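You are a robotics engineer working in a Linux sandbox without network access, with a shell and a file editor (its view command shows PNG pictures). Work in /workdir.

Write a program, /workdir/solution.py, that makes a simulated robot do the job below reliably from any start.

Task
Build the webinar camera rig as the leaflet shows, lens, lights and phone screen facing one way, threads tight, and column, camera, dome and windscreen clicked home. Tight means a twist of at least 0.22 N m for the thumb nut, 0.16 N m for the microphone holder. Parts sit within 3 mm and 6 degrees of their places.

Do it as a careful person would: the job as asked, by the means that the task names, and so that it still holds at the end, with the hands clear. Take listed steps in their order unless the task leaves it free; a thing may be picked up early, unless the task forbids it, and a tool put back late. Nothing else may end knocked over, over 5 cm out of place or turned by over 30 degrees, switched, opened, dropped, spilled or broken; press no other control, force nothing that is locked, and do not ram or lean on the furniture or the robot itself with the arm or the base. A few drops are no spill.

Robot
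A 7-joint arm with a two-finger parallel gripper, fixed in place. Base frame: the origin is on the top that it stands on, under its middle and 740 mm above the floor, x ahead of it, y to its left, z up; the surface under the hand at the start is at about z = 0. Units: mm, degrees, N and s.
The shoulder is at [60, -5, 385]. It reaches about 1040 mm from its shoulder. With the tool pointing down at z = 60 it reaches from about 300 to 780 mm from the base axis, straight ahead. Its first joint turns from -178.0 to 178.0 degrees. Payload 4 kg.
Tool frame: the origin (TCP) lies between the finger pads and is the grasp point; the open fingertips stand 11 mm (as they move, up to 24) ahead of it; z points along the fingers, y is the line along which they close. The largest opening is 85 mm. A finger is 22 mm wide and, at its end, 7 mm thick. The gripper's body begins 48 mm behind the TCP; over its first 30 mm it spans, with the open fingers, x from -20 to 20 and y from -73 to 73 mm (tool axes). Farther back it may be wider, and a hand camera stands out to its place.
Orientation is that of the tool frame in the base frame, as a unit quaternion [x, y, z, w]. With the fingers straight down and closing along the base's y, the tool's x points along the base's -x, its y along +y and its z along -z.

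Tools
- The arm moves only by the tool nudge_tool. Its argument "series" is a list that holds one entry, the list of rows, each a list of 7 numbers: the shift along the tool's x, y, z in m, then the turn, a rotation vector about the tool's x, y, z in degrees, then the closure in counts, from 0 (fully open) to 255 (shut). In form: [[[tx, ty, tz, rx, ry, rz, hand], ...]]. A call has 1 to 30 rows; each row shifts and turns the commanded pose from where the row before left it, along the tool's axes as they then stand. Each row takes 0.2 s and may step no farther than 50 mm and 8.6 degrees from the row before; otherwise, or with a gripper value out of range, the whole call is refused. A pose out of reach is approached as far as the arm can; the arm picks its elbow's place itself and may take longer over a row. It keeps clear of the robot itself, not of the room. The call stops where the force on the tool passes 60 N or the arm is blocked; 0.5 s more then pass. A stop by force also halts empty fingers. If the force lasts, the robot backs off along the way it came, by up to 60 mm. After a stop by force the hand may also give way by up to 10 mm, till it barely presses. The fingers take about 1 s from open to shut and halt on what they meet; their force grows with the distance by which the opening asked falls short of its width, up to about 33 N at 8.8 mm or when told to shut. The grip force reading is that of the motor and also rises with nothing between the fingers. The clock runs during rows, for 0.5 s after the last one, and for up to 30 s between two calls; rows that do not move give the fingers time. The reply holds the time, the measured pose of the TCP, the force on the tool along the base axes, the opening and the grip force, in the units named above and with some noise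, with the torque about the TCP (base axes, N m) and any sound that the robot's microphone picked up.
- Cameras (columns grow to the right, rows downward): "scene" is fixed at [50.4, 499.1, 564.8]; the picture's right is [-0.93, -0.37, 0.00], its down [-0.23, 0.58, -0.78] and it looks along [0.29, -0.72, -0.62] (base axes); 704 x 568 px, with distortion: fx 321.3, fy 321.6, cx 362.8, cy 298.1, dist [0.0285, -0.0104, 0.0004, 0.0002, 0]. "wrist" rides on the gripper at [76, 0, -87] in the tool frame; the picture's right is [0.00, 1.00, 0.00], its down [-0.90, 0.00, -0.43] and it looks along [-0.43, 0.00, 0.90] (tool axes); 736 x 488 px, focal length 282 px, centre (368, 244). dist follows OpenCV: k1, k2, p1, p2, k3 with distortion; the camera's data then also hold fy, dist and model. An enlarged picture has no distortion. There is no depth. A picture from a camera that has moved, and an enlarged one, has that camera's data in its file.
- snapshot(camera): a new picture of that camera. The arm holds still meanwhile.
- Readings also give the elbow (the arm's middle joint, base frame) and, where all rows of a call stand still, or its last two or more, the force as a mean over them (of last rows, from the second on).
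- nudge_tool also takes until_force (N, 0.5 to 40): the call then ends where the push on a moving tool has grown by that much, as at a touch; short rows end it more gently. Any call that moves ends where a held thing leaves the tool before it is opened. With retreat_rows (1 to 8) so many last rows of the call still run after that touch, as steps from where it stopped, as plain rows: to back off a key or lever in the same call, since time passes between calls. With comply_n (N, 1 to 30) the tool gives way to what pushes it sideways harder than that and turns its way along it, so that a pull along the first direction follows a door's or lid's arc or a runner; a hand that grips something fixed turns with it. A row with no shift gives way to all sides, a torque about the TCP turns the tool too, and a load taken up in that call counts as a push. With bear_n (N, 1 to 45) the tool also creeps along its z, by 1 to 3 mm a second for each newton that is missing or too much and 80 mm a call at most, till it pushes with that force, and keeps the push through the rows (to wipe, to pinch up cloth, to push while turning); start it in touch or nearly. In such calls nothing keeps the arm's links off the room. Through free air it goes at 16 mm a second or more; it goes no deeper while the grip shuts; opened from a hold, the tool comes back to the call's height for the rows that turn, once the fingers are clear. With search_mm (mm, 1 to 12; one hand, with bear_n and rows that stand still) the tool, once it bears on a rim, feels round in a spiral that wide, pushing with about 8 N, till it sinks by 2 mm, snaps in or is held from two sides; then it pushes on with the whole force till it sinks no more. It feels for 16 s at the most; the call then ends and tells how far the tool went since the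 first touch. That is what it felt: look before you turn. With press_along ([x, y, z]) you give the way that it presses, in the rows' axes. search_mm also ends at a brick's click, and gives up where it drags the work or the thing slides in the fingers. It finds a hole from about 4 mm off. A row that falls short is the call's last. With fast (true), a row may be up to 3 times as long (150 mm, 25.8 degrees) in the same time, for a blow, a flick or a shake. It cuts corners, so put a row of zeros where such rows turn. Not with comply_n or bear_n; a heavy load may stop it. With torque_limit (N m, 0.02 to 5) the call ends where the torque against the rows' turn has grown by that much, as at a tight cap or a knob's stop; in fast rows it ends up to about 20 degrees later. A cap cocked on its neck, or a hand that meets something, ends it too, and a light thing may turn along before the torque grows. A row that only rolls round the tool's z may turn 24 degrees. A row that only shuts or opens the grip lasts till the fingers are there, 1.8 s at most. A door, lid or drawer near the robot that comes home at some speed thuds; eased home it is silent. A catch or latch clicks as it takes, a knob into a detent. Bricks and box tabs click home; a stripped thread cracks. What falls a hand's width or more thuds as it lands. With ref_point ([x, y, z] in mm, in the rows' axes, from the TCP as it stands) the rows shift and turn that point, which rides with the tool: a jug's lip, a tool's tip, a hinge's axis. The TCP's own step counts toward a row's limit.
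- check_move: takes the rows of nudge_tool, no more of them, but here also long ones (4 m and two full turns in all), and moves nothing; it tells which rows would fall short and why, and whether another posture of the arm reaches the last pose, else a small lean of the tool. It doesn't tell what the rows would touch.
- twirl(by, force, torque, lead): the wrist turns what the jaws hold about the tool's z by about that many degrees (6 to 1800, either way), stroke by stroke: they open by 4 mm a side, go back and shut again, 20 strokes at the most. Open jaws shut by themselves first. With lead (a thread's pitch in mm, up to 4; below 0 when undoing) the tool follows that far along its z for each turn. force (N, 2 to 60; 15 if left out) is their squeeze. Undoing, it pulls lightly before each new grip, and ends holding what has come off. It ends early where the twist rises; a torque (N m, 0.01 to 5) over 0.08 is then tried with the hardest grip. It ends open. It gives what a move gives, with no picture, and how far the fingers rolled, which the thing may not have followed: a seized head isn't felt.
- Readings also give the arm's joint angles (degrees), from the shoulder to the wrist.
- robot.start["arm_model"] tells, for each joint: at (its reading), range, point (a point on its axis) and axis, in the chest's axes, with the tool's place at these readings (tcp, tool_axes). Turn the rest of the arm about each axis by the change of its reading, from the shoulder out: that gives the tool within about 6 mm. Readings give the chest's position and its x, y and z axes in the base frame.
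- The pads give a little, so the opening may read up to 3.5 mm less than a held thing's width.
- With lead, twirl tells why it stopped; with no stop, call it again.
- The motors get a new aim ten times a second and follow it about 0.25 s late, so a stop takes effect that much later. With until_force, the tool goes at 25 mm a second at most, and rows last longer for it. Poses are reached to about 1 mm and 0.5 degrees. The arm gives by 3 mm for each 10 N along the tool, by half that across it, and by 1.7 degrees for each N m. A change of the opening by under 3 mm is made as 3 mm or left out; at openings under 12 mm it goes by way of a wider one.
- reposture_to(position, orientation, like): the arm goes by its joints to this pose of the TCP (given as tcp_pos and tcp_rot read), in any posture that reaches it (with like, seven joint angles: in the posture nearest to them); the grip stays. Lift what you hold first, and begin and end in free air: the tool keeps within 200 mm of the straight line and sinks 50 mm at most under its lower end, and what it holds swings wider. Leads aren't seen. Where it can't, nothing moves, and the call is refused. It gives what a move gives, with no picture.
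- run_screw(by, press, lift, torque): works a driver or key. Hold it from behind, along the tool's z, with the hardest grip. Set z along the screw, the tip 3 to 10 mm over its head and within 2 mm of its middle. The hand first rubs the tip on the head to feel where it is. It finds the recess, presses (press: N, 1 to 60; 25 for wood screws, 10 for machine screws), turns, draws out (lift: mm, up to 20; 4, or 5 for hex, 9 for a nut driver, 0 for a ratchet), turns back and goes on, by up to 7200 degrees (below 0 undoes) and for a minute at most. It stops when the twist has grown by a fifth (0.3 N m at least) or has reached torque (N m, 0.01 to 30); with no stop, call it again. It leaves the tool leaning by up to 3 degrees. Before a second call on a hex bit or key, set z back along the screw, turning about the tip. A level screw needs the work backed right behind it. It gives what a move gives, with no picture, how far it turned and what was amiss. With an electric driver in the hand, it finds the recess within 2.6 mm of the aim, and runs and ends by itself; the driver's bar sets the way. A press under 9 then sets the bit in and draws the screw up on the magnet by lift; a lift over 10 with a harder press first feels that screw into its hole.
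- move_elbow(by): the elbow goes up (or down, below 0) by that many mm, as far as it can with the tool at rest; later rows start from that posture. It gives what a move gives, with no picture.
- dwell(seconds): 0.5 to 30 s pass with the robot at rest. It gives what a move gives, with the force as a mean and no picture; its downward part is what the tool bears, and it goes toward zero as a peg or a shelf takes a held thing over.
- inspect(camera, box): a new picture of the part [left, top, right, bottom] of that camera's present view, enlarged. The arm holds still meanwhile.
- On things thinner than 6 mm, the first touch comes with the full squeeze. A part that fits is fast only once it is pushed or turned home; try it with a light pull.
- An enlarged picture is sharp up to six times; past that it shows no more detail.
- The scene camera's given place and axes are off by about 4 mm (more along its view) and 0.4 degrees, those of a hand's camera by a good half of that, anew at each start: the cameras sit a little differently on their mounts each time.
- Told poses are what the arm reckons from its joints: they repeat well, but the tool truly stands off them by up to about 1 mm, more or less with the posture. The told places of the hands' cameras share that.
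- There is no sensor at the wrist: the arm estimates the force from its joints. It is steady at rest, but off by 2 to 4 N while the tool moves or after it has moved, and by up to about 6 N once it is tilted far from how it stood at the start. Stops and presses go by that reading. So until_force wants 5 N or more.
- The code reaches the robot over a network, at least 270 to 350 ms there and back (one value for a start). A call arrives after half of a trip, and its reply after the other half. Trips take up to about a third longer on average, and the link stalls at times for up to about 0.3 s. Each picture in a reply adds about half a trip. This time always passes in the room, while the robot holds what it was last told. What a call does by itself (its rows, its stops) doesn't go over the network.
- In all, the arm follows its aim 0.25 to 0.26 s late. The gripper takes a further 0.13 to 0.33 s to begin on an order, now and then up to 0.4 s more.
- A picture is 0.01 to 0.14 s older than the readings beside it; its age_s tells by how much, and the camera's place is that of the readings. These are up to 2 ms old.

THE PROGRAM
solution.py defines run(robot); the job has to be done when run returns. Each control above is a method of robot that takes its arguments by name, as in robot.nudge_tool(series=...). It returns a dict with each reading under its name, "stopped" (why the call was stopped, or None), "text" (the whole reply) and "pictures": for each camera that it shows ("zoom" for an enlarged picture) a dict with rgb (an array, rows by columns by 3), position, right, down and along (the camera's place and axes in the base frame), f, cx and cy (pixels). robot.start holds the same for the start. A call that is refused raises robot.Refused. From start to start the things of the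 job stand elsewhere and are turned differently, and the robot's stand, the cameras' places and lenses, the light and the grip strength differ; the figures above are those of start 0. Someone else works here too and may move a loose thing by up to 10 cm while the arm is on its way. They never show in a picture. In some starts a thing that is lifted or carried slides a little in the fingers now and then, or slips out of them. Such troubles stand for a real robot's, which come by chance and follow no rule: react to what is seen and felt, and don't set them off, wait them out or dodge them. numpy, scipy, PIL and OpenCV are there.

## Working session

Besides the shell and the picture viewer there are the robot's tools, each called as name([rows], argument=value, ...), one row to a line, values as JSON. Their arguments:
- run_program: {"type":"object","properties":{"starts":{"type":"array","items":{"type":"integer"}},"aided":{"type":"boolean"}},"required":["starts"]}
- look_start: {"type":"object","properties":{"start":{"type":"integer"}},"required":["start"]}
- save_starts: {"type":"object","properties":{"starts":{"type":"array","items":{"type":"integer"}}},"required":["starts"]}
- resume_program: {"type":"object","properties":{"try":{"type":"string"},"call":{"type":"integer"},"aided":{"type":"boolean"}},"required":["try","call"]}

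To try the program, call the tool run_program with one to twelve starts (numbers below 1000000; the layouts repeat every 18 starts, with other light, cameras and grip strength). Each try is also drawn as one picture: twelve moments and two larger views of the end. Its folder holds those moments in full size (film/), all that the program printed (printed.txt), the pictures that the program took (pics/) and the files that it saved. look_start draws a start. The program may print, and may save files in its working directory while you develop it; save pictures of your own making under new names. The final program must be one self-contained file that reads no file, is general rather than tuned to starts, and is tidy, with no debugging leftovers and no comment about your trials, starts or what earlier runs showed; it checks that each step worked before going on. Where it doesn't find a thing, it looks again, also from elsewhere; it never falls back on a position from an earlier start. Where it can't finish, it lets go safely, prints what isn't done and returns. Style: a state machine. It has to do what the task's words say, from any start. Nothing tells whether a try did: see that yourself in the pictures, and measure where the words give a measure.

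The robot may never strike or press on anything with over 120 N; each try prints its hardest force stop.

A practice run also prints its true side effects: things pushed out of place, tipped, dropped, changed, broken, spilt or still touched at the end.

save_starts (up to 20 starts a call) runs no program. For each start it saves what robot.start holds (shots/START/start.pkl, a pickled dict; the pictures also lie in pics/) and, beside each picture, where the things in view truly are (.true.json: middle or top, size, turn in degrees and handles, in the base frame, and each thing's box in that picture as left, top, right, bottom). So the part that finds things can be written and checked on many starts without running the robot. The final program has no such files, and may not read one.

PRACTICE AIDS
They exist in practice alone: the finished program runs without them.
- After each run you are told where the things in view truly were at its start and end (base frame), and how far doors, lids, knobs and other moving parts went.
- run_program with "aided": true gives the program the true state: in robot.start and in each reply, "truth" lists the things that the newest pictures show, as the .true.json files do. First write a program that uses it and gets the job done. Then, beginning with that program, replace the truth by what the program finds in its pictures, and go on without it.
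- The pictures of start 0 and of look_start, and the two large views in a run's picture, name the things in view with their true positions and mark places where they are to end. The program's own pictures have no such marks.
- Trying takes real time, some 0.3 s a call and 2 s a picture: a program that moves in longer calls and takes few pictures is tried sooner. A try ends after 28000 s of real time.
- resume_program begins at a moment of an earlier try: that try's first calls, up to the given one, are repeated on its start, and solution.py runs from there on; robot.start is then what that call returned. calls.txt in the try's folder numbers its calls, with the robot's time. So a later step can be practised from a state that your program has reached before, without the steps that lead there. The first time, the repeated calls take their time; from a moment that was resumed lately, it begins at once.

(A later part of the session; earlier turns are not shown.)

```bash
cd /workdir; cat src/g_arm.py src/h_room.py src/i_motion.py
```

```text
# -------------------------------------------------------------- kinematics

def about_z(a):
    c, s, o = np.cos(a), np.sin(a), np.zeros_like(a)
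    return np.stack([c, -s, o, s, c, o, o, o, o + 1], -1).reshape(a.shape + (3, 3))


def about_y(a):
    c, s, o = np.cos(a), np.sin(a), np.zeros_like(a)
    return np.stack([c, o, s, o, o + 1, o, -s, o, c], -1).reshape(a.shape + (3, 3))


def wrapped(a):
    return (a + 180) % 360 - 180


class Kinematics:
    """The arm as a shoulder, an elbow and a wrist; joint angles in degrees."""

    SWIVELS = np.array([0, -15, 15, -30, 30, -50, 50])

    def __init__(self, start):
        model = start["arm_model"]
        self.limits = np.array(model["range"], float)
        self.points = np.array(model["point"], float) + start["chest position"]
        self.axes = unit(np.array(model["axis"], float))
        self.tool = pose(Rotation.from_matrix(np.transpose(model["tool_axes"])).as_matrix(),
                         np.add(model["tcp"], start["chest position"]))
        self.tool, self.points, self.axes = self.forward(-np.array(model["at"]))
        self.shoulder = np.r_[self.points[0, :2], self.points[1, 2]]
        heights = np.r_[self.points[[1, 3, 5], 2], self.tool[2, 3]]
        self.upper, self.fore, self.hand = np.diff(heights)

    def forward(self, q):
        """The tool's pose, and a point on each joint's axis with that axis."""
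        turns = Rotation.from_rotvec(self.axes * np.asarray(q)[:, None], degrees=True).as_matrix()
        rot, pos, points, axes = np.eye(3), np.zeros(3), [], []
        for point, axis, step in zip(self.points, self.axes, turns):
            points.append(rot @ point + pos)
            axes.append(rot @ axis)
            pos = pos + rot @ (point - step @ point)
            rot = rot @ step
        return pose(rot, pos) @ self.tool, np.array(points), np.array(axes)

    def postures(self, tools):
        """For each tool pose, joint angles at several elbow places and both wrist bends, with their costs."""
        wrist = tools[:, :3, 3] - self.hand * tools[:, :3, 2] - self.shoulder
        span = np.linalg.norm(wrist, axis=1)[:, None, None]
        line = unit(wrist)[:, None]
        foot = (self.upper ** 2 - self.fore ** 2 + span ** 2) / (2 * span)
        up = unit(Z - line[..., 2:] * line)
        swivel = np.radians(self.SWIVELS)[:, None]
        elbow = foot * line + np.sqrt(np.maximum(self.upper ** 2 - foot ** 2, 0)) * (
            np.cos(swivel) * up + np.sin(swivel) * np.cross(line, up))
        q1, q2 = np.arctan2(elbow[..., 1], elbow[..., 0]), np.radians(angle(elbow, Z))
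        rot = about_z(q1) @ about_y(q2)
        fore = np.einsum("nmji,nmj->nmi", rot, unit(wrist[:, None] - elbow))
        q3, q4 = -np.arctan2(fore[..., 1], fore[..., 0]), np.radians(angle(fore, Z))
        rest = np.swapaxes(rot @ about_z(-q3) @ about_y(q4), -1, -2) @ (tools[:, None, :3, :3] @ self.tool[:3, :3].T)
        q = np.degrees(np.stack([q1, q2, q3, q4, -np.arctan2(rest[..., 1, 2], rest[..., 0, 2]),
                                 np.radians(angle(rest[..., 2], Z)), -np.arctan2(rest[..., 2, 1], -rest[..., 2, 0])], -1))
        q = np.concatenate([q, wrapped(q * [1, 1, 1, 1, 1, -1, 1] + [0, 0, 0, 0, 180, 0, 180])], 1)
        cost = self.strain(q) + np.tile(np.square(self.SWIVELS / 50), 2)
        return q, np.where(span[:, 0] < self.upper + self.fore - 3, cost, np.inf)

    def strain(self, q):
        """How awkward a posture is: near a stop, stretched out, or with the wrist straight or bent back."""
        room = np.minimum(q - self.limits[:, 0], self.limits[:, 1] - q)
        cost = np.sum(np.square(np.maximum(1 - room / [20, 15, 20, 30, 25, 14, 25], 0)), -1) * 3
        cost += 3 * np.square(np.maximum(1 - np.abs(q[..., 5]) / 25, 0)) + 1.5 * (q[..., 5] < 0)
        return np.where(room.min(-1) > 2, cost, np.inf)

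    def follow(self, q, tools):
        """The joint angles that the arm goes through along a path, moving least; None if it can't."""
        path = []
        for goal in tools:
            for _ in range(8):
                now, points, axes = self.forward(q)
                error = np.r_[(goal[:3, 3] - now[:3, 3]) / 300,
                              Rotation.from_matrix(goal[:3, :3] @ now[:3, :3].T).as_rotvec()]
                if np.abs(error).max() < 0.002:
                    break
                J = np.hstack([np.cross(axes, now[:3, 3] - points) / 300, axes]).T
                q = q + np.clip(np.degrees(J.T @ np.linalg.solve(J @ J.T + 1e-4 * np.eye(6), error)), -20, 20)
            else:
                return None
            if not np.isfinite(self.strain(q)):
                return None
            path.append(q)


# -------------------------------------------------------------- clearances

STAND = Shape(Box((-95, 125), (-135, 220), (0, 112), "robot"), rod(36, 112, 900, "robot").at(-55, 170),
              rod(50, 112, 330, "robot").at(60, 0), gap=14, skin_gap=14)
MAT_RIM = gather(MAT.pieces[0].edges(3))[0]
MAT_RIM = MAT_RIM[MAT_RIM[:, 2] == BOARD_TOP]


@functools.lru_cache(200)
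def hand_boxes(narrow, wide, sweep=0.0, padding=0.0):
    """The room that the hand takes at all openings in a range and on its way in, as middles and half sizes."""
    low = np.array([[box.low for box in finger_boxes(o) + BODY_BOXES] for o in (narrow, wide)]).min(0)
    high = np.array([[box.high for box in finger_boxes(o) + BODY_BOXES] for o in (narrow, wide)]).max(0)
    extra = padding * (high[:, 2:] < fingertip(wide) - 20)
    low, high = low - extra - sweep * Z, high + extra
    return (low + high) / 2, (high - low) / 2


def box_gaps(points, boxes):
    middles, halves = boxes
    return np.max(np.abs(points[:, None] - middles) - halves, -1)


class Room:
    """What stands in the arm's way: the desk, the board and clouds of points on all else."""

    def __init__(self, board, things):
        self.to_board = inverse(board)
        clouds = [apply(T, shape.cloud) for shape, T in things]
        self.fixed = np.vstack(clouds) if clouds else np.zeros((0, 3))
        self.cloud = np.vstack([self.fixed, STAND.cloud, apply(board, MAT_RIM)])
        self.tall = self.fixed[self.fixed[:, 2] > 70][::3]

    def ground(self, points, border=0.0):
        local = apply(self.to_board, points)
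        return BOARD_TOP * np.all(np.abs(local[..., :2]) < BOARD_HALF + border, -1)

    def room_gap(self, points, border=6.0):
        """How far points stay above the ground and within the space that belongs to the job."""
        sideways = JOB_HALF_WIDTH - np.abs(apply(self.to_board, points)[..., 0])
        return np.minimum(points[..., 2] - self.ground(points, border), sideways).min(-1, initial=999)

    def near(self, points, margin):
        low, high = points.min(0) - margin, points.max(0) + margin
        cloud = self.cloud[self.cloud[:, 2] > low[2]]
        return cloud[np.all((cloud > low) & (cloud < high), 1)]

    def hand_gaps(self, tools, boxes):
        """The hand's height over the ground, for many tool poses at once."""
        return self.room_gap(apply(tools, (boxes[0][:, None] + boxes[1][:, None] * CORNERS).reshape(-1, 3)), 1)

    def hand_gap(self, tool, boxes, enough=20):
        corners = apply(tool, (boxes[0][:, None] + boxes[1][:, None] * CORNERS).reshape(-1, 3))
        local = apply(inverse(tool), self.near(corners, enough))
        local = local[(local[:, 2] < 25 + enough) & ((np.abs(local[:, 0]) < 20 + enough) | (local[:, 2] < enough - 83))]
        return min(box_gaps(local, boxes).min(initial=enough), enough)

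    def thing_gap(self, shape, T, enough=20):
        corners = apply(T, shape.box())
        local = apply(inverse(T), self.near(corners, enough))
        local = local[np.all((local > shape.low - enough) & (local < shape.high + enough), 1)]
        return min(shape.distance(local).min(initial=enough), enough)

    def arm_gap(self, joints):
        """How far the upper arm and the forearm stay from things; joints as Kinematics.forward gives them."""
        gap = self.room_gap(joints[[3, 5]]) - 55
        for a, b in ((joints[1], joints[3]), (joints[3], joints[5])):
            share = np.clip((self.tall - a) @ (b - a) / ((b - a) @ (b - a)), 0, 1)
            gap = min(gap, np.linalg.norm(self.tall - a - share[:, None] * (b - a), axis=1).min(initial=999) - 55)
        return gap


# ------------------------------------------------------------------ motion

class Trouble(Exception):
    """A step didn't go as it should."""


def densify(waypoints, mm=25.0, degrees=7.0):
    path = []
    for A, B in zip(waypoints, waypoints[1:]):
        count = int(max(np.linalg.norm(B[:3, 3] - A[:3, 3]) / mm, turn_between(A, B) / degrees)) + 1
        path.extend(blend(A, B, np.arange(1, count + 1) / count))


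def closure_for(opening):
    return int(np.clip(round(255 * (1 - opening / FULL_OPENING)), 0, 255))


class Arm:
    """The robot's controls, in poses of the base frame."""

    def __init__(self, robot):
        self.robot, self.kin, self.mount = robot, Kinematics(robot.start), Mount()
        self.closure, self.load = 0, None
        self.note(robot.start)

    def note(self, reply):
        self.reply = reply
        self.tool = pose(Rotation.from_quat(reply["tcp_rot"]).as_matrix(), reply["tcp_pos"])
        self.q = np.array(reply["joint angles"], float)
        self.opening, self.force = reply["opening"], np.array(reply["ft_force"], float)
        return reply

    def call(self, control, **arguments):
        try:
            return self.note(getattr(self.robot, control)(**arguments))
        except self.robot.Refused as refusal:
            raise Trouble(f"{control} was refused: {refusal}") from None

    def glide(self, path, **options):
        """Moves through the poses, one row each; ends early at a stop."""
        rows, before = [], self.tool
        for T in path:
            step = inverse(before) @ T
            rows.append([*(step[:3, 3] / 1000).tolist(),
                         *Rotation.from_matrix(step[:3, :3]).as_rotvec(degrees=True).tolist(), self.closure])
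            before = T
        for first in range(0, len(rows), 30):
            if self.call("nudge_tool", series=[rows[first:first + 30]], **options)["stopped"]:
                break
        return self.reply

    def straight(self, *goals, mm=25.0, **options):
        return self.glide(densify([self.tool, *goals], mm), **options)

    def settle(self, goal, mm=0.3, degrees=0.35, tries=3):
        for _ in range(tries):
            if np.linalg.norm(goal[:3, 3] - self.tool[:3, 3]) < mm and turn_between(goal, self.tool) < degrees:
                break
            self.straight(goal)

    def grip(self, opening):
        self.closure = closure_for(opening)
        return self.glide([self.tool])

    def bear(self, newtons, rows=8, **options):
        """Presses straight down."""
        return self.glide([self.tool] * rows, bear_n=newtons, press_along=(-self.tool[2, :3]).tolist(), **options)

    def ease_off(self):
        """Takes the load off the tool, so that it doesn't spring forward when it lets go."""
        load = self.force[2]
        if load > 3:
            self.straight(moved(self.tool, 0.25 * (load - 2) * Z))

    def gaps(self, room, tools, postures):
        boxes = hand_boxes(round(self.opening), round(self.opening))
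        gaps = room.hand_gaps(tools, boxes)
        for k, (tool, q) in enumerate(zip(tools, postures)):
            gaps[k] = min(gaps[k], room.hand_gap(tool, boxes), room.arm_gap(self.kin.forward(q)[1]))
            if self.load:
                shape, T = self.load[0], tool @ self.load[1]
                gaps[k] = min(gaps[k], room.thing_gap(shape, T), room.room_gap(apply(T, shape.cloud[::3])))
        return gaps

    def is_clear(self, room, tools, postures):
        """Away from its two ends a path has to keep well off everything."""
        gaps = self.gaps(room, tools, postures)
        steps = np.linalg.norm(np.diff(tools[:, :2, 3], axis=0), axis=1) + 2 * turn_between(tools[1:], tools[:-1])
        way = np.r_[0, np.cumsum(steps)]
        needed = np.minimum(min(gaps[0], 3) - 1 + 0.12 * way, min(gaps[-1], 3) - 1 + 0.12 * (way[-1] - way))
        return bool(np.all(gaps >= np.minimum(needed, 15)))

    def raised(self, tool, height):
        """The pose, lifted to a height and drawn in as far as the arm's reach asks."""
        T = moved(tool, max(0, height - tool[2, 3]) * Z)
        wrist = T[:3, 3] - self.kin.hand * T[:3, 2] - self.kin.shoulder
        reach = max(self.kin.upper + self.kin.fore - 15, np.linalg.norm(wrist - T[:3, 3] + tool[:3, 3]))
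        excess = np.linalg.norm(wrist[:2]) - np.sqrt(max(reach ** 2 - wrist[2] ** 2, 1))
        return moved(T, -max(excess, 0) * unit(wrist * (1, 1, 0)))

    def crossing(self, start, end, q_end):
        """A straight way between two poses on which the tool turns as it would going by the joints."""
        count = int(max(np.abs(q_end - self.q).max() / 7, np.linalg.norm(end[:3, 3] - start[:3, 3]) / 40)) + 1
        shares = np.linspace(0, 1, count + 1)
        path = np.array([self.kin.forward(self.q + s * (q_end - self.q))[0] for s in shares])
        path[:, :3, :3] = blend(np.eye(4), end @ inverse(path[-1]), shares)[:, :3, :3] @ path[:, :3, :3]
        path[:, :3, 3] = start[:3, 3] + shares[:, None] * (end[:3, 3] - start[:3, 3])
        return list(path[1:])

    def ends(self, goal, then):
        """Postures at the goal from which the path `then` can be followed, the handiest first."""
        postures, costs = (a[0] for a in self.kin.postures(goal[None]))
        costs = costs + np.abs(postures - self.q).max(1) / 150
        found = []
        for k in np.argsort(costs)[:np.isfinite(costs).sum()]:
            path = self.kin.follow(postures[k], [goal, *then])
            if path is not None:
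                found.append(path[0])
            if len(found) == 3:
                break
        return found

    def travel(self, goal, room, then=()):
        """Goes to a pose by the lowest clear way, if any, in a posture that also serves the path `then`."""
        ends = self.ends(goal, then)
        lowest = min(self.tool[2, 3], goal[2, 3])
        heights = [lowest] + [h for h in range(70, 480, 40) if h > lowest + 15]
        for by_joints, q_end in itertools.product((False, True), ends):
            for height in heights:
                start, end = self.raised(self.tool, height), self.raised(goal, height)
                going = self.travel_by_joints if by_joints else self.travel_by_rows
                if going(start, end, goal, q_end, room, then):
                    if self.reply["stopped"] or np.linalg.norm(goal[:3, 3] - self.tool[:3, 3]) > 6:
                        raise Trouble(f"the arm fell short on its way ({self.reply['stopped']})")
                    return True
        return False

    def travel_by_rows(self, start, end, goal, q_end, room, then):
        waypoints = [self.tool, start, *self.crossing(start, end, q_end), goal]
        path = np.array([self.tool, *densify(waypoints)])
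        postures = self.kin.follow(self.q, [*path, *then])
        if postures is None or np.abs(postures[:, 2]).max() > max(abs(self.q[2]), abs(q_end[2])) + 35:
            return False
        bend = np.abs(postures[:, 5])
        if bend.min() < min(10, bend[0] - 1, bend[-1] - 1) or not self.is_clear(room, path, postures):
            return False
        rows = thinned(path, *((35, 7) if self.load else (48, 8.4)))
        self.glide([*rows, goal, goal])
        return True

    def travel_by_joints(self, start, end, goal, q_end, room, then):
        up, down = np.array([self.tool, *densify([self.tool, start])]), densify([end, goal])
        rising, falling = self.kin.follow(self.q, up), self.kin.follow(q_end, [*down[::-1], end])
        if rising is None or falling is None:
            return False
        count = int(np.abs(falling[-1] - rising[-1]).max() / 4) + 2
        between = np.linspace(rising[-1], falling[-1], count)
        tools = np.array([self.kin.forward(q)[0] for q in between])
        if tools[:, 2, 3].min() < min(start[2, 3], end[2, 3]) - 40 or not self.is_clear(
                room, np.concatenate([up, tools, down]), np.concatenate([rising, between, falling[-2::-1]])):
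            return False
        if start[2, 3] > self.tool[2, 3] + 1:
            self.straight(start, mm=35)
        try:
            self.call("reposture_to", position=end[:3, 3].tolist(), like=falling[-1].tolist(),
                      orientation=Rotation.from_matrix(end[:3, :3]).as_quat().tolist())
        except Trouble:
            return False
        if not self.reply["stopped"]:
            self.straight(goal, goal, goal, mm=35)
        return True

    def view_from(self, tool):
        """A view without a picture, to tell what the hand camera would see."""
        eye = tool @ EYE
        blank = dict(self.robot.start["pictures"]["wrist"], position=eye[:3, 3], right=eye[:3, 0], down=eye[:3, 1],
                     along=eye[:3, 2])
        return View(blank, tool, self.opening, self.mount)

    def photograph(self, points=None, tiles=1):
        """A picture; if points are given an enlarged one of these, joined from up to so many tiles."""
        if points is None:
            return View(self.robot.snapshot(camera="wrist")["pictures"]["wrist"], self.tool, self.opening, self.mount)
        whole = self.view_from(self.tool)
        pixels = np.clip(whole.project(points)[0], 0, whole.size)
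        low, high = pixels.min(0), pixels.max(0)
        grids = [np.array(g) for g in itertools.product((1, 2, 3), repeat=2) if g[0] * g[1] <= tiles]
        zooms = [min(6.0, *(whole.size * (0.92 * g + 0.08) / np.maximum(high - low, 1))) for g in grids]
        best = int(np.argmax([zoom - 0.05 * g.prod() for zoom, g in zip(zooms, grids)]))
        grid, size = grids[best], np.minimum(np.ceil(whole.size / zooms[best]), whole.size)
        extent = np.minimum(size * (0.92 * grid + 0.08), whole.size)
        corner = np.clip((low + high - extent) / 2, 0, whole.size - extent)
        pictures = []
        for cell in itertools.product(*map(range, grid)):
            at = np.floor(corner + (extent - size) * cell / np.maximum(grid - 1, 1))
            reply = self.robot.inspect(camera="wrist", box=[int(v) for v in (*at, *(at + size))])
            pictures.append(reply["pictures"]["zoom"])
        return View(joined(pictures), self.tool, self.opening, self.mount)


def thinned(path, mm, degrees):
    """The path after its first pose, in rows that are as long as is allowed."""
    steps = np.maximum(np.linalg.norm(np.diff(path[:, :3, 3], axis=0), axis=1) / mm,
                       turn_between(path[1:], path[:-1]) / degrees)
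    way = np.r_[0, np.cumsum(steps + 1e-6)]
    rows = []
    for mark in np.linspace(0, way[-1], int(way[-1]) + 2)[1:]:
        k = min(np.searchsorted(way, mark), len(way) - 1)
        rows.append(blend(path[k - 1], path[k], [(mark - way[k - 1]) / (way[k] - way[k - 1])])[0])
    return rows


def joined(pictures):
    """One picture from overlapping tiles, their exposures evened out."""
    if len(pictures) == 1:
        return pictures[0]
    centres = np.array([(p["cx"], p["cy"]) for p in pictures])
    height, width = pictures[0]["rgb"].shape[:2]
    size = tuple(int(v) for v in np.ptp(centres, axis=0) + (width, height))
    feather = np.minimum.outer(*(np.minimum(np.arange(n), np.arange(n)[::-1]) + 0.01 for n in (height, width)))
    total, weights = np.zeros((size[1], size[0], 3), np.float32), np.zeros(size[::-1], np.float32)
    for picture, centre in zip(pictures, centres):
        place = np.column_stack([np.eye(2), centres.max(0) - centre])
        tile = cv2.warpAffine(picture["rgb"].astype(np.float32), place, size, borderMode=cv2.BORDER_REPLICATE)
        weight = cv2.warpAffine(feather.astype(np.float32), place, size)
        both = (weight > 1) & (weights > 1)
        if both.any():
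            tile *= np.median((total[both] / weights[both, None] + 1) / (tile[both] + 1), axis=0)
        total += tile * weight[..., None]
        weights += weight
    rgb = np.clip(total / np.maximum(weights, 1e-6)[..., None], 0, 255)
    return dict(pictures[0], rgb=rgb, cx=centres[:, 0].max(), cy=centres[:, 1].max())


def choose_vantage(arm, room, points, distance, earlier=(), steepest=50):
    """Tool poses from which the hand camera sees the points, and from another side than before."""
    target, rays = points.mean(0), sphere_points(260)
    rays = rays[angle(rays, -Z) < steepest]
    aim = unit(np.array([0, -0.3, 1]))
    eyes = np.array([turned_about(pose(None, target), target, swing(aim, ray)) for ray in rays])
    eyes = (eyes[:, None] @ turn(aim, np.arange(0, 360, 20)) @ pose(None, -distance * aim)).reshape(-1, 4, 4)
    tools = eyes @ inverse(EYE)
    postures, costs = arm.kin.postures(tools)
    costs = costs + np.abs(postures - arm.q).max(2) / 90 + turn_between(tools, arm.tool)[:, None] / 120
    sight = unit(eyes[:, :3, 3] - target)
    cost = costs.min(1) + np.square(angle(sight, Z) / (45 if earlier else 22)) + np.square(angle(tools[:, :3, 2], -Z) / 70)
    for eye in earlier:
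        cost += 8 * np.square(np.maximum(1 - angle(sight, eye - target) / 48, 0))
    blank = arm.view_from(inverse(EYE))
    pixels = blank.project(apply(inverse(eyes), (points[:, None] + points).reshape(-1, 3) / 2))[0]
    cost += 25 * (1 - np.mean(blank.in_frame(pixels) * sample(blank.free, pixels), 1))
    for k in np.argsort(cost)[:min(np.isfinite(cost).sum(), 200)]:
        clear_from = min(np.linalg.norm(points - target, axis=1).max() + 25, 0.9 * distance)
        line = target + np.linspace(clear_from, distance, 16)[:, None] * sight[k]
        if np.linalg.norm(room.near(line, 25)[::4, None] - line, axis=2).min(initial=99) < 16:
            continue
        if arm.gaps(room, tools[k:k + 1], postures[k, [costs[k].argmin()]])[0] >= 18:
            yield tools[k]
```

```bash
cd /workdir; cat src/j_finding.py src/k_bench.py
```

```text
# ----------------------------------------------------------- finding things

def tilts(*degrees):
    return [np.array([np.sin(a), 0, np.cos(a)]) for a in np.radians(degrees)]


ANY_WAY_UP = [X, -X, Y, -Y, Z, -Z, *sphere_points(30)]
# For each kind: the paint that gives it away, and its directions that may point up when it lies about.
CLUES = {
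    "holder": ("teal", tilts(0, 25, 90, 155, 180)), "column": (None, tilts(0, 86)),
    "crossbar": ("blue", [Z, -Z]), "washer": ("white", tilts(0, 25, 90)), "nut": ("orange", tilts(0, 25, 90)),
    "camera": ("black", ANY_WAY_UP), "dome": ("red", tilts(0, 70, 90, 110, 180)), "light": ("black", ANY_WAY_UP),
    "diffuser": ("cream", [Z, Y, X]), "cradle": ("green", ANY_WAY_UP), "microphone": (None, tilts(0, 70, 90, 105, 180)),
    "phone": (None, [Z, Y, -Y]), "windscreen": ("yellow", tilts(0, 25, 70, 90, 110, 180)),
}
COARSE_TO_FINE = [(4, 5), (4, 4), (2.5, 3), (2.5, 3), (2.5, 2), (1.5, 2), (1.5, 1.5), (1.5, 1)]
FINE = [(1.5, 2), (1.5, 1.5), (1.5, 1), (0.8, 1), (0.8, 0.7), (0.8, 0.5), (0.8, 0.3)]


class Relief:
    """A height map of the desk with the known things on it."""

    CELL, CORNER, SIZE = 2.0, np.array([-600, -300]), (300, 600)

    def __init__(self, board, things):
        self.to_board = inverse(board)
        heights = np.zeros(self.SIZE, np.float32)
        for shape, T in [(MAT, board), *things]:
            own = np.zeros_like(heights)
            points = apply(self.to_board @ T, shape.cloud)
            cells = np.clip(((points[:, :2] - self.CORNER) / self.CELL).round().astype(int), 0, np.array(self.SIZE[::-1]) - 1)
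            np.maximum.at(own, (cells[:, 1], cells[:, 0]), points[:, 2])
            span = int(shape.skin_gap / self.CELL) + 2 | 1
            heights = np.maximum(heights, cv2.morphologyEx(own, cv2.MORPH_CLOSE, np.ones((span, span))))
        self.low, self.high = cv2.erode(heights, np.ones((3, 3))), cv2.dilate(heights, np.ones((3, 3)))

    def under(self, points, heights):
        cells = (apply(self.to_board, points)[..., :2] - self.CORNER) / self.CELL
        return sample(heights, cells)

    def rest(self, shape, turns, spots):
        """Poses that are turned so, have their middles over the spots, and lie on what is there."""
        points = apply(turns, shape.edge[::len(shape.edge) // 40 + 1])
        middles = apply(turns, shape.middle[None])
        poses = moved(turns, -middles[:, 0] * (1, 1, 0)) + pose(None, spots * (1, 1, 0))[:, None] - np.eye(4)
        for row, spot in zip(poses, spots):
            row[:, 2, 3] = np.max(self.under(points - middles + spot, self.low) - points[..., 2], 1)
        return poses.reshape(-1, 4, 4)

    def misfit(self, shape, poses):
        """A penalty for poses that sink into what is there, or float over it."""
        points = apply(poses, shape.edge[::len(shape.edge) // 70 + 1])
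        sunk = np.clip(self.under(points, self.low) - points[..., 2] - 1.5, 0, 10).mean(1)
        afloat = np.clip((points[..., 2] - self.under(points, self.high)).min(1) - 3, 0, 15)
        return 0.25 * sunk + 0.015 * afloat


def mat_grey(view, board, usual):
    """The mat's colour in a view, which tells its exposure and its cast."""
    pixels = np.dstack(np.meshgrid(*(np.arange(6, n, 12) for n in view.size))).reshape(-1, 2)
    pixels = pixels[view.free[pixels[:, 1], pixels[:, 0]] > 0]
    tones = np.log(cv2.blur(view.rgb, (5, 5))[pixels[:, 1], pixels[:, 0]] + 4.0)
    spots = np.abs(apply(inverse(board @ shift(0, 45)), view.on_plane(pixels, BOARD_TOP))[:, :2])
    on_mat = np.all(np.abs(apply(inverse(board), view.on_plane(pixels, BOARD_TOP))[:, :2]) < BOARD_HALF, 1)
    on_mat &= np.any(spots > (140, 90), 1)
    casts = tones - tones.mean(1, keepdims=True)
    if usual is not None:
        on_mat &= np.linalg.norm(casts - usual, axis=1) < 0.08
    if on_mat.sum() < 150:
        return (USUAL_CAST if usual is None else usual) + np.percentile(tones.mean(1), 55)
    return np.median(casts[on_mat], 0) + np.percentile(tones[on_mat].mean(1), 60)


USUAL_CAST = np.array([0.13, 0.0, -0.13])


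def votes_for(paint, points, evidence):
    """How much the views speak for the paint at each point."""
    votes = shown = 0
    for e in evidence:
        local = apply(inverse(e.view.camera), points)
        flat = (local[:, :2] / np.maximum(local[:, 2:], 1)).T[:, :, None].astype(np.float32)
        reads = np.hstack([[e.read((paint,), 4, part), e.read("open", 0, part)] for part in np.array_split(flat, 8, 1)])
        votes, shown = votes + (reads[0] * reads[1])[:, 0], shown + reads[1, :, 0]
    return votes / (shown + 0.7)


def search(kind, evidence, relief, spots, seeds=()):
    """The likeliest pose of a part that rests at one of the spots, and its score."""
    shape, (paint, ups) = SHAPES[kind], CLUES[kind]
    spots = np.column_stack([spots[:, :2], np.minimum(relief.under(spots[None], relief.low)[0], 24)])
    if paint:
        middles = spots + Z * np.clip(np.min(shape.high - shape.low) / 1.5, 0, 22)
        votes = votes_for(paint, middles, evidence)
        if kind == "light":
            votes = np.maximum(votes, votes_for("lamp", middles, evidence) - 0.3)
        spots = spots[np.argsort(-votes)[:int(shape.radius ** 2 / (3 if paint == "black" else 12)) + 25]]
    turns = standings(ups, np.clip(700 / shape.radius, 9, 24), shape.round)
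    poses = relief.rest(shape, turns, spots)
    if len(poses) > 160000:
        poses = poses[np.random.default_rng(0).choice(len(poses), 160000, replace=False)]

    poses = poses[np.argsort(-scores(shape, poses, evidence, 4, stride=3))[:12000]]
    rate, upright = rating(shape, evidence, relief), poses[:, 2, 2] > 0.95
    poses = np.concatenate([distinct(shape, group, rate(group, 4), count, 0.3 * shape.radius)
                            for group, count in ((poses[upright][:1000], 8), (poses[~upright][:4000], 28)) if len(group)])
    poses, merits = evolve(shape, poses, rate, COARSE_TO_FINE)
    poses = np.array([*distinct(shape, poses, merits, 8, 0.2 * shape.radius), *seeds])
    poses, merits = evolve(shape, poses, rate, FINE)
    return best_way_round(shape, poses[merits.argmax()], rate)


def rating(shape, evidence, relief):
    return lambda poses, blur: scores(shape, poses, evidence, blur) - relief.misfit(shape, poses) + 0.02 * poses[:, 2, 2]


def best_way_round(shape, T, rate):
    """The best fit, and its score, among a pose and its half turns, which look much alike."""
    centre = pose(None, shape.skin.mean(0))
    flips = [T @ centre @ turn(axis, 180) @ inverse(centre) for axis in ([X] if shape.round else [X, Y, Z])]
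    poses, merits = evolve(shape, np.array([T, *flips] * 2), rate, COARSE_TO_FINE[2:5] + FINE)
    return poses[merits.argmax()], merits.max()


def straightened(picture):
    """A picture of the fixed camera as a view without distortion."""
    if "dist" in picture:
        lens, plain = (np.array([[picture["f"], 0, picture["cx"] - 0.5], [0, fy, picture["cy"] - 0.5], [0, 0, 1]])
                       for fy in (picture["fy"], picture["f"]))
        picture = dict(picture, rgb=cv2.undistort(picture["rgb"], lens, np.array(picture["dist"], float), None, plain))
    return View(picture, None, None, Mount())


ON_THE_LEVEL = np.diag([1, 1, 0, 0, 0, 1.0])
LANDMARKS = [(SHAPES["crossbar"], HOMES["crossbar"][0]), (SHAPES["base"], BASE_ON_BOARD), (RACK, np.eye(4))]


def find_board(views, near=None):
    """The board's pose and its score, by the crossbar, the base, the mat and the rack on it."""
    def rate(boards, blur):
        return sum(scores(shape, boards @ T, evidence, blur) for shape, T in [*LANDMARKS, (MAT, np.eye(4))])

    if near is not None:
        evidence = [Evidence(v, mat_grey(v, near, None), np.linalg.norm(v.eye - near[:3, 3])) for v in views]
        boards, merits = evolve(SHAPES["base"], np.array([near] * 4), rate, [(6, 9), (6, 6), *COARSE_TO_FINE], ON_THE_LEVEL)
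        return boards[merits.argmax()], merits.max()
    evidence = [Evidence(v, USUAL_CAST + np.log(np.median(v.rgb) + 4), 600) for v in views]
    spots = np.array([(x, y, 25) for x in range(-900, 901, 10) for y in range(-900, 901, 10) if 200 < np.hypot(x, y) < 950])
    spots = spots[np.argsort(-votes_for("blue", spots, evidence))[:350]] - 5 * Z
    bars = (pose(None, spots)[:, None] @ turn(Z, np.arange(0, 360, 6))).reshape(-1, 4, 4)
    boards = bars @ inverse(HOMES["crossbar"][0])
    boards = boards[np.argsort(-scores(SHAPES["crossbar"], bars, evidence, 9, stride=3))[:3000]]
    boards = distinct(SHAPES["base"], boards, rate(boards, 9), 12, 40)
    boards, merits = evolve(SHAPES["base"], boards, rate, [(9, 9), (9, 7), (6, 6), (6, 4), (4, 4), (4, 3)], ON_THE_LEVEL)
    return boards[merits.argmax()], merits.max()


def find_leaflet(evidence, middle, extent):
    """The leaflet's pose and its score; it stands within some mm of a pose of its lower edge."""
    shape, offsets = SHAPES["leaflet"], np.arange(-extent, extent + 1, 15)
    places = np.array([middle @ shift(x, y) for x in offsets for y in offsets])
    poses = (places[:, None] @ turn(Z, np.arange(-45, 46, 5)) @ LEAFLET_LEAN).reshape(-1, 4, 4)

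    def rate(tried, blur):
        return scores(shape, tried, evidence, blur)

    poses = distinct(shape, poses, scores(shape, poses, evidence, 9, stride=2), 5, 30)
    poses, merits = evolve(shape, poses, rate, [(9, 10), (9, 7), (6, 6), (6, 4), (4, 4), (4, 3)], ON_THE_LEVEL)
    return poses[merits.argmax()], merits.max()


# ------------------------------------------------------- what is known so far

KIT = ["crossbar", "phone", "diffuser", "diffuser", "washer", "holder", "nut", "windscreen", "dome", "cradle",
       "camera", "light", "light", "column", "microphone"]
# Stretches of the desk in the board's frame: middle, half size, and the distance and number of looks they take.
ZONES = {"left": ((-290, 0), (200, 220), 480, 3), "middle": ((0, 0), (170, 220), 430, 2),
         "right": ((280, 0), (190, 220), 460, 3)}
USUAL_SIDE = {"phone": "right", "diffuser": "right", "light": "right", "cradle": "right"}
LEAFLET_PLACE = shift(0, 215)
UNSEEN = [(Shape(Box(940, 440, (0, 100), "any"), gap=30, skin_gap=30), np.eye(4)),
          (Shape(Box(70, 12, (0, 145), "any")), HOMES["phone"][0]),
          (Shape(Box(560, (0, 30), (0, 300), "any"), gap=20, skin_gap=20), LEAFLET_PLACE @ shift(0, -15) @ LEAFLET_LEAN)]
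LEAFLET_AND_RIM = Shape(Box(444, (0, 2), (-10, 318), "paper"), gap=100, skin_gap=100)
FOUND = 0.3


class Thing:
    def __init__(self, kind):
        self.kind, self.pose, self.views, self.shunned = kind, None, [], collections.Counter()
        self.built = self.racked = False

    @property
    def shape(self):
        return SHAPES[self.kind]

    @property
    def middle(self):
        return apply(self.pose, self.shape.middle)

    def frame(self, margin):
        return apply(self.pose, self.shape.box(margin))

    def shun(self, move):
        """Makes the way of taking it that went wrong less likely next time."""
        self.shunned[move.index] += 5


class Bench:
    """Where the board and all things stand, and the ways of finding that out."""

    def __init__(self, arm):
        self.arm, self.board, self.cast = arm, None, None
        self.base, self.leaflet = Thing("base"), Thing("leaflet")
        self.parts, self.mistakes = [Thing(kind) for kind in KIT], []

    def standing(self, *but):
        things = [t for t in (self.base, self.leaflet, *self.parts) if t.pose is not None and t not in but]
        return [(RACK, self.board)] + [(t.shape, t.pose) for t in things]

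    def room(self, *but):
        return Room(self.board, self.standing(*but))

    def relief(self, *but):
        return Relief(self.board, self.standing(self.leaflet, *but))

    def evidence(self, views, point):
        return [Evidence(v, mat_grey(v, self.board, self.cast), np.linalg.norm(v.eye - point)) for v in views]

    def go_and_look(self, room, points, distance, earlier=(), tiles=1):
        """A picture of the points from a side that is unlike the earlier ones."""
        for tool in itertools.islice(choose_vantage(self.arm, room, points, distance, [v.eye for v in earlier]), 6):
            if self.arm.travel(tool, room):
                return self.arm.photograph(points, tiles)
        raise Trouble("no place to look from")

    def look_over(self, zone, room):
        middle, half, distance, count = ZONES[zone]
        points, views = apply(self.board, np.r_[middle, 25] + CORNERS * np.r_[half, 25] * (0.88, 0.88, 1)), []
        for _ in range(count):
            views.append(self.go_and_look(room, points, distance, views, tiles=2))
        return views

    def scene(self):
        return straightened(self.arm.robot.snapshot(camera="scene")["pictures"]["scene"])

    def place_board(self):
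        """Finds the board roughly, from where the hand is and if need be from around there."""
        arm, pictures = self.arm, self.arm.robot.start["pictures"]
        views, start = [straightened(pictures["scene"]), View(pictures["wrist"], arm.tool, arm.opening, arm.mount)], arm.tool
        for swivel in (25, -25, None):
            self.board, merit = find_board(views)
            if merit > 1.2:
                return
            if swivel:
                arm.straight(turn(Z, swivel) @ moved(start, 60 * Z))
                views = [self.scene(), arm.photograph()]
        raise Trouble("the board isn't to be seen")

    def survey(self):
        self.place_board()
        arm, unseen = self.arm, Room(self.board, [(shape, self.board @ T) for shape, T in UNSEEN])
        order = sorted(ZONES, key=lambda z: ZONES[z][0][0], reverse=apply(inverse(self.board), arm.tool[:3, 3])[0] > 0)
        seen, wide = {}, []
        for zone in order:
            seen[zone] = self.look_over(zone, unseen)
            wide.append(self.scene())
            if zone == "middle":
                wide.append(self.go_and_look(unseen, apply(self.board @ LEAFLET_PLACE, CORNERS * (330, 90, 120) + (0, 50, 120)), 480))
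        self.take_stock(seen, wide)

    def take_stock(self, seen, wide):
        views = sum(seen.values(), [])
        self.arm.mount.set(rough_mount(views))
        self.board = calibrate(views, find_board(views, self.board)[0], LANDMARKS)
        greys = np.array([mat_grey(v, self.board, None) for v in views])
        self.cast = np.median(greys - greys.mean(1, keepdims=True), 0)
        self.base.pose = self.board @ BASE_ON_BOARD
        place = self.board @ LEAFLET_PLACE
        rough = find_leaflet(self.evidence(wide, place[:3, 3]), place, 150)[0]
        self.leaflet.pose = refine(self.leaflet.shape, rough, views + wide, (12, 8, 5, 3), leeway([15, 15, 4], [2, 2, 5]))
        self.identify({side: seen[side] + seen["middle"] for side in ("left", "right")})

    def identify(self, seen):
        """Looks for every missing part in the views of the board's sides, on its usual side first."""
        evidence = {side: self.evidence(views, apply(self.board, (*ZONES[side][0], 20))) for side, views in seen.items()}
        for usual, thing, side in itertools.product((True, False), self.parts, seen):
            if thing.pose is None and usual == (USUAL_SIDE.get(thing.kind, "left") == side):
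                xs = np.sign(ZONES[side][0][0]) * np.arange(-20, 520, 6)
                self.seek(thing, evidence[side], apply(self.board, list(itertools.product(xs, range(-220, 240, 6), [0]))))

    def explain(self, evidence, *but):
        for e in evidence:
            e.forget()
            for shape, T in [(MAT, self.board), (LEAFLET_AND_RIM, self.leaflet.pose), *self.standing(*but)]:
                e.explain(shape, T, filled=shape not in (MAT, self.base.shape))

    def seek(self, thing, evidence, spots):
        """Looks for a part where the kit keeps it, then on all the spots."""
        self.explain(evidence, thing)
        shape, taken = thing.shape, [t.middle for t in (self.base, *self.parts) if t.pose is not None]
        homes = [T for T in self.board @ np.reshape(HOMES.get(thing.kind, []), (-1, 4, 4))
                 if np.linalg.norm(apply(T, shape.middle) - taken, axis=1).min() > 15]
        if thing.kind in RACKED and homes:
            merits = scores(shape, np.array(homes), evidence, 1.5)
            if merits.max() > FOUND:
                thing.pose, thing.merit, thing.racked = homes[merits.argmax()], merits.max(), True
                return
        behind = apply(inverse(self.leaflet.pose @ inverse(LEAFLET_LEAN)), spots)
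        spots = spots[(np.abs(behind[:, 0]) > 210) | (behind[:, 1] < 0)]
        for kind, point in self.mistakes:
            if kind == thing.kind:
                spots = spots[np.linalg.norm((spots - point)[:, :2], axis=1) > 25]
        T, merit = search(thing.kind, evidence, self.relief(thing), spots, homes)
        thing.merit = merit
        if merit > FOUND:
            thing.pose = refine(shape, T, [e.view for e in evidence], (1.5, 1), leeway(1.5, 4))

    def score(self, thing, T, views):
        evidence = self.evidence(views, apply(T, thing.shape.middle))
        return scores(thing.shape, T[None], evidence, 1.2)[0]

    def blockers(self, thing, *more):
        return [(t.shape, t.pose) for t in self.parts if t is not thing and t.pose is not None
                and np.linalg.norm(t.middle - thing.middle) < 130 + t.shape.radius] + list(more)

    def examine(self, thing):
        """Looks at a loose part from two sides and fits it afresh; forgets its pose if it isn't there."""
        room, views = self.room(), []
        for _ in range(2):
            views.append(self.go_and_look(room, thing.frame(22), 190 + thing.shape.radius, views))
        evidence, relief = self.evidence(views, thing.middle), self.relief(thing)
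        self.explain(evidence, thing)
        spots = thing.middle + np.array(list(itertools.product(range(-20, 21, 4), range(-20, 21, 4), [0])))
        T, thing.merit = search(thing.kind, evidence, relief, spots, [thing.pose])
        if thing.merit > FOUND:
            thing.pose, thing.views = T, views
            thing.pose = refine(thing.shape, T, views, (1.5, 1, 0.7), leeway(1.5, 4), blockers=self.blockers(thing))
        else:
            self.mistakes.append((thing.kind, thing.middle))
            thing.pose = None

    def confirm(self, thing, view):
        """Whether a new view shows the part where it was; its pose gains from that view."""
        T = refine(thing.shape, thing.pose, [view], (3, 2, 1), leeway(1.5, 3), blockers=self.blockers(thing))
        thing.merit = self.score(thing, T, [view])
        if thing.merit < 0.6 * FOUND or np.linalg.norm(apply(T, thing.shape.middle) - thing.middle) > 4:
            return False
        thing.views = thing.views[-2:] + [view]
        thing.pose = refine(thing.shape, T, thing.views + [view], (1.5, 1, 0.7), leeway(1, 2), thing.pose, self.blockers(thing))
        return True

    def look_for(self, thing, near=None):
        """Looks for a missing part round the place where it was last known, or else all over the board."""
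        room = self.room()
        if near is None:
            seen = {zone: self.look_over(zone, room) for zone in ZONES}
            self.mistakes = self.mistakes[-2:]
            return self.identify({side: seen[side] + seen["middle"] for side in ("left", "right")})
        near, views = np.r_[near[:2], 20], []
        for _ in range(3):
            views.append(self.go_and_look(room, near + CORNERS * (120, 120, 20), 380, views, tiles=2))
        spots = near + np.array(list(itertools.product(range(-135, 136, 5), range(-135, 136, 5), [0])))
        self.seek(thing, self.evidence(views, near), spots)
```

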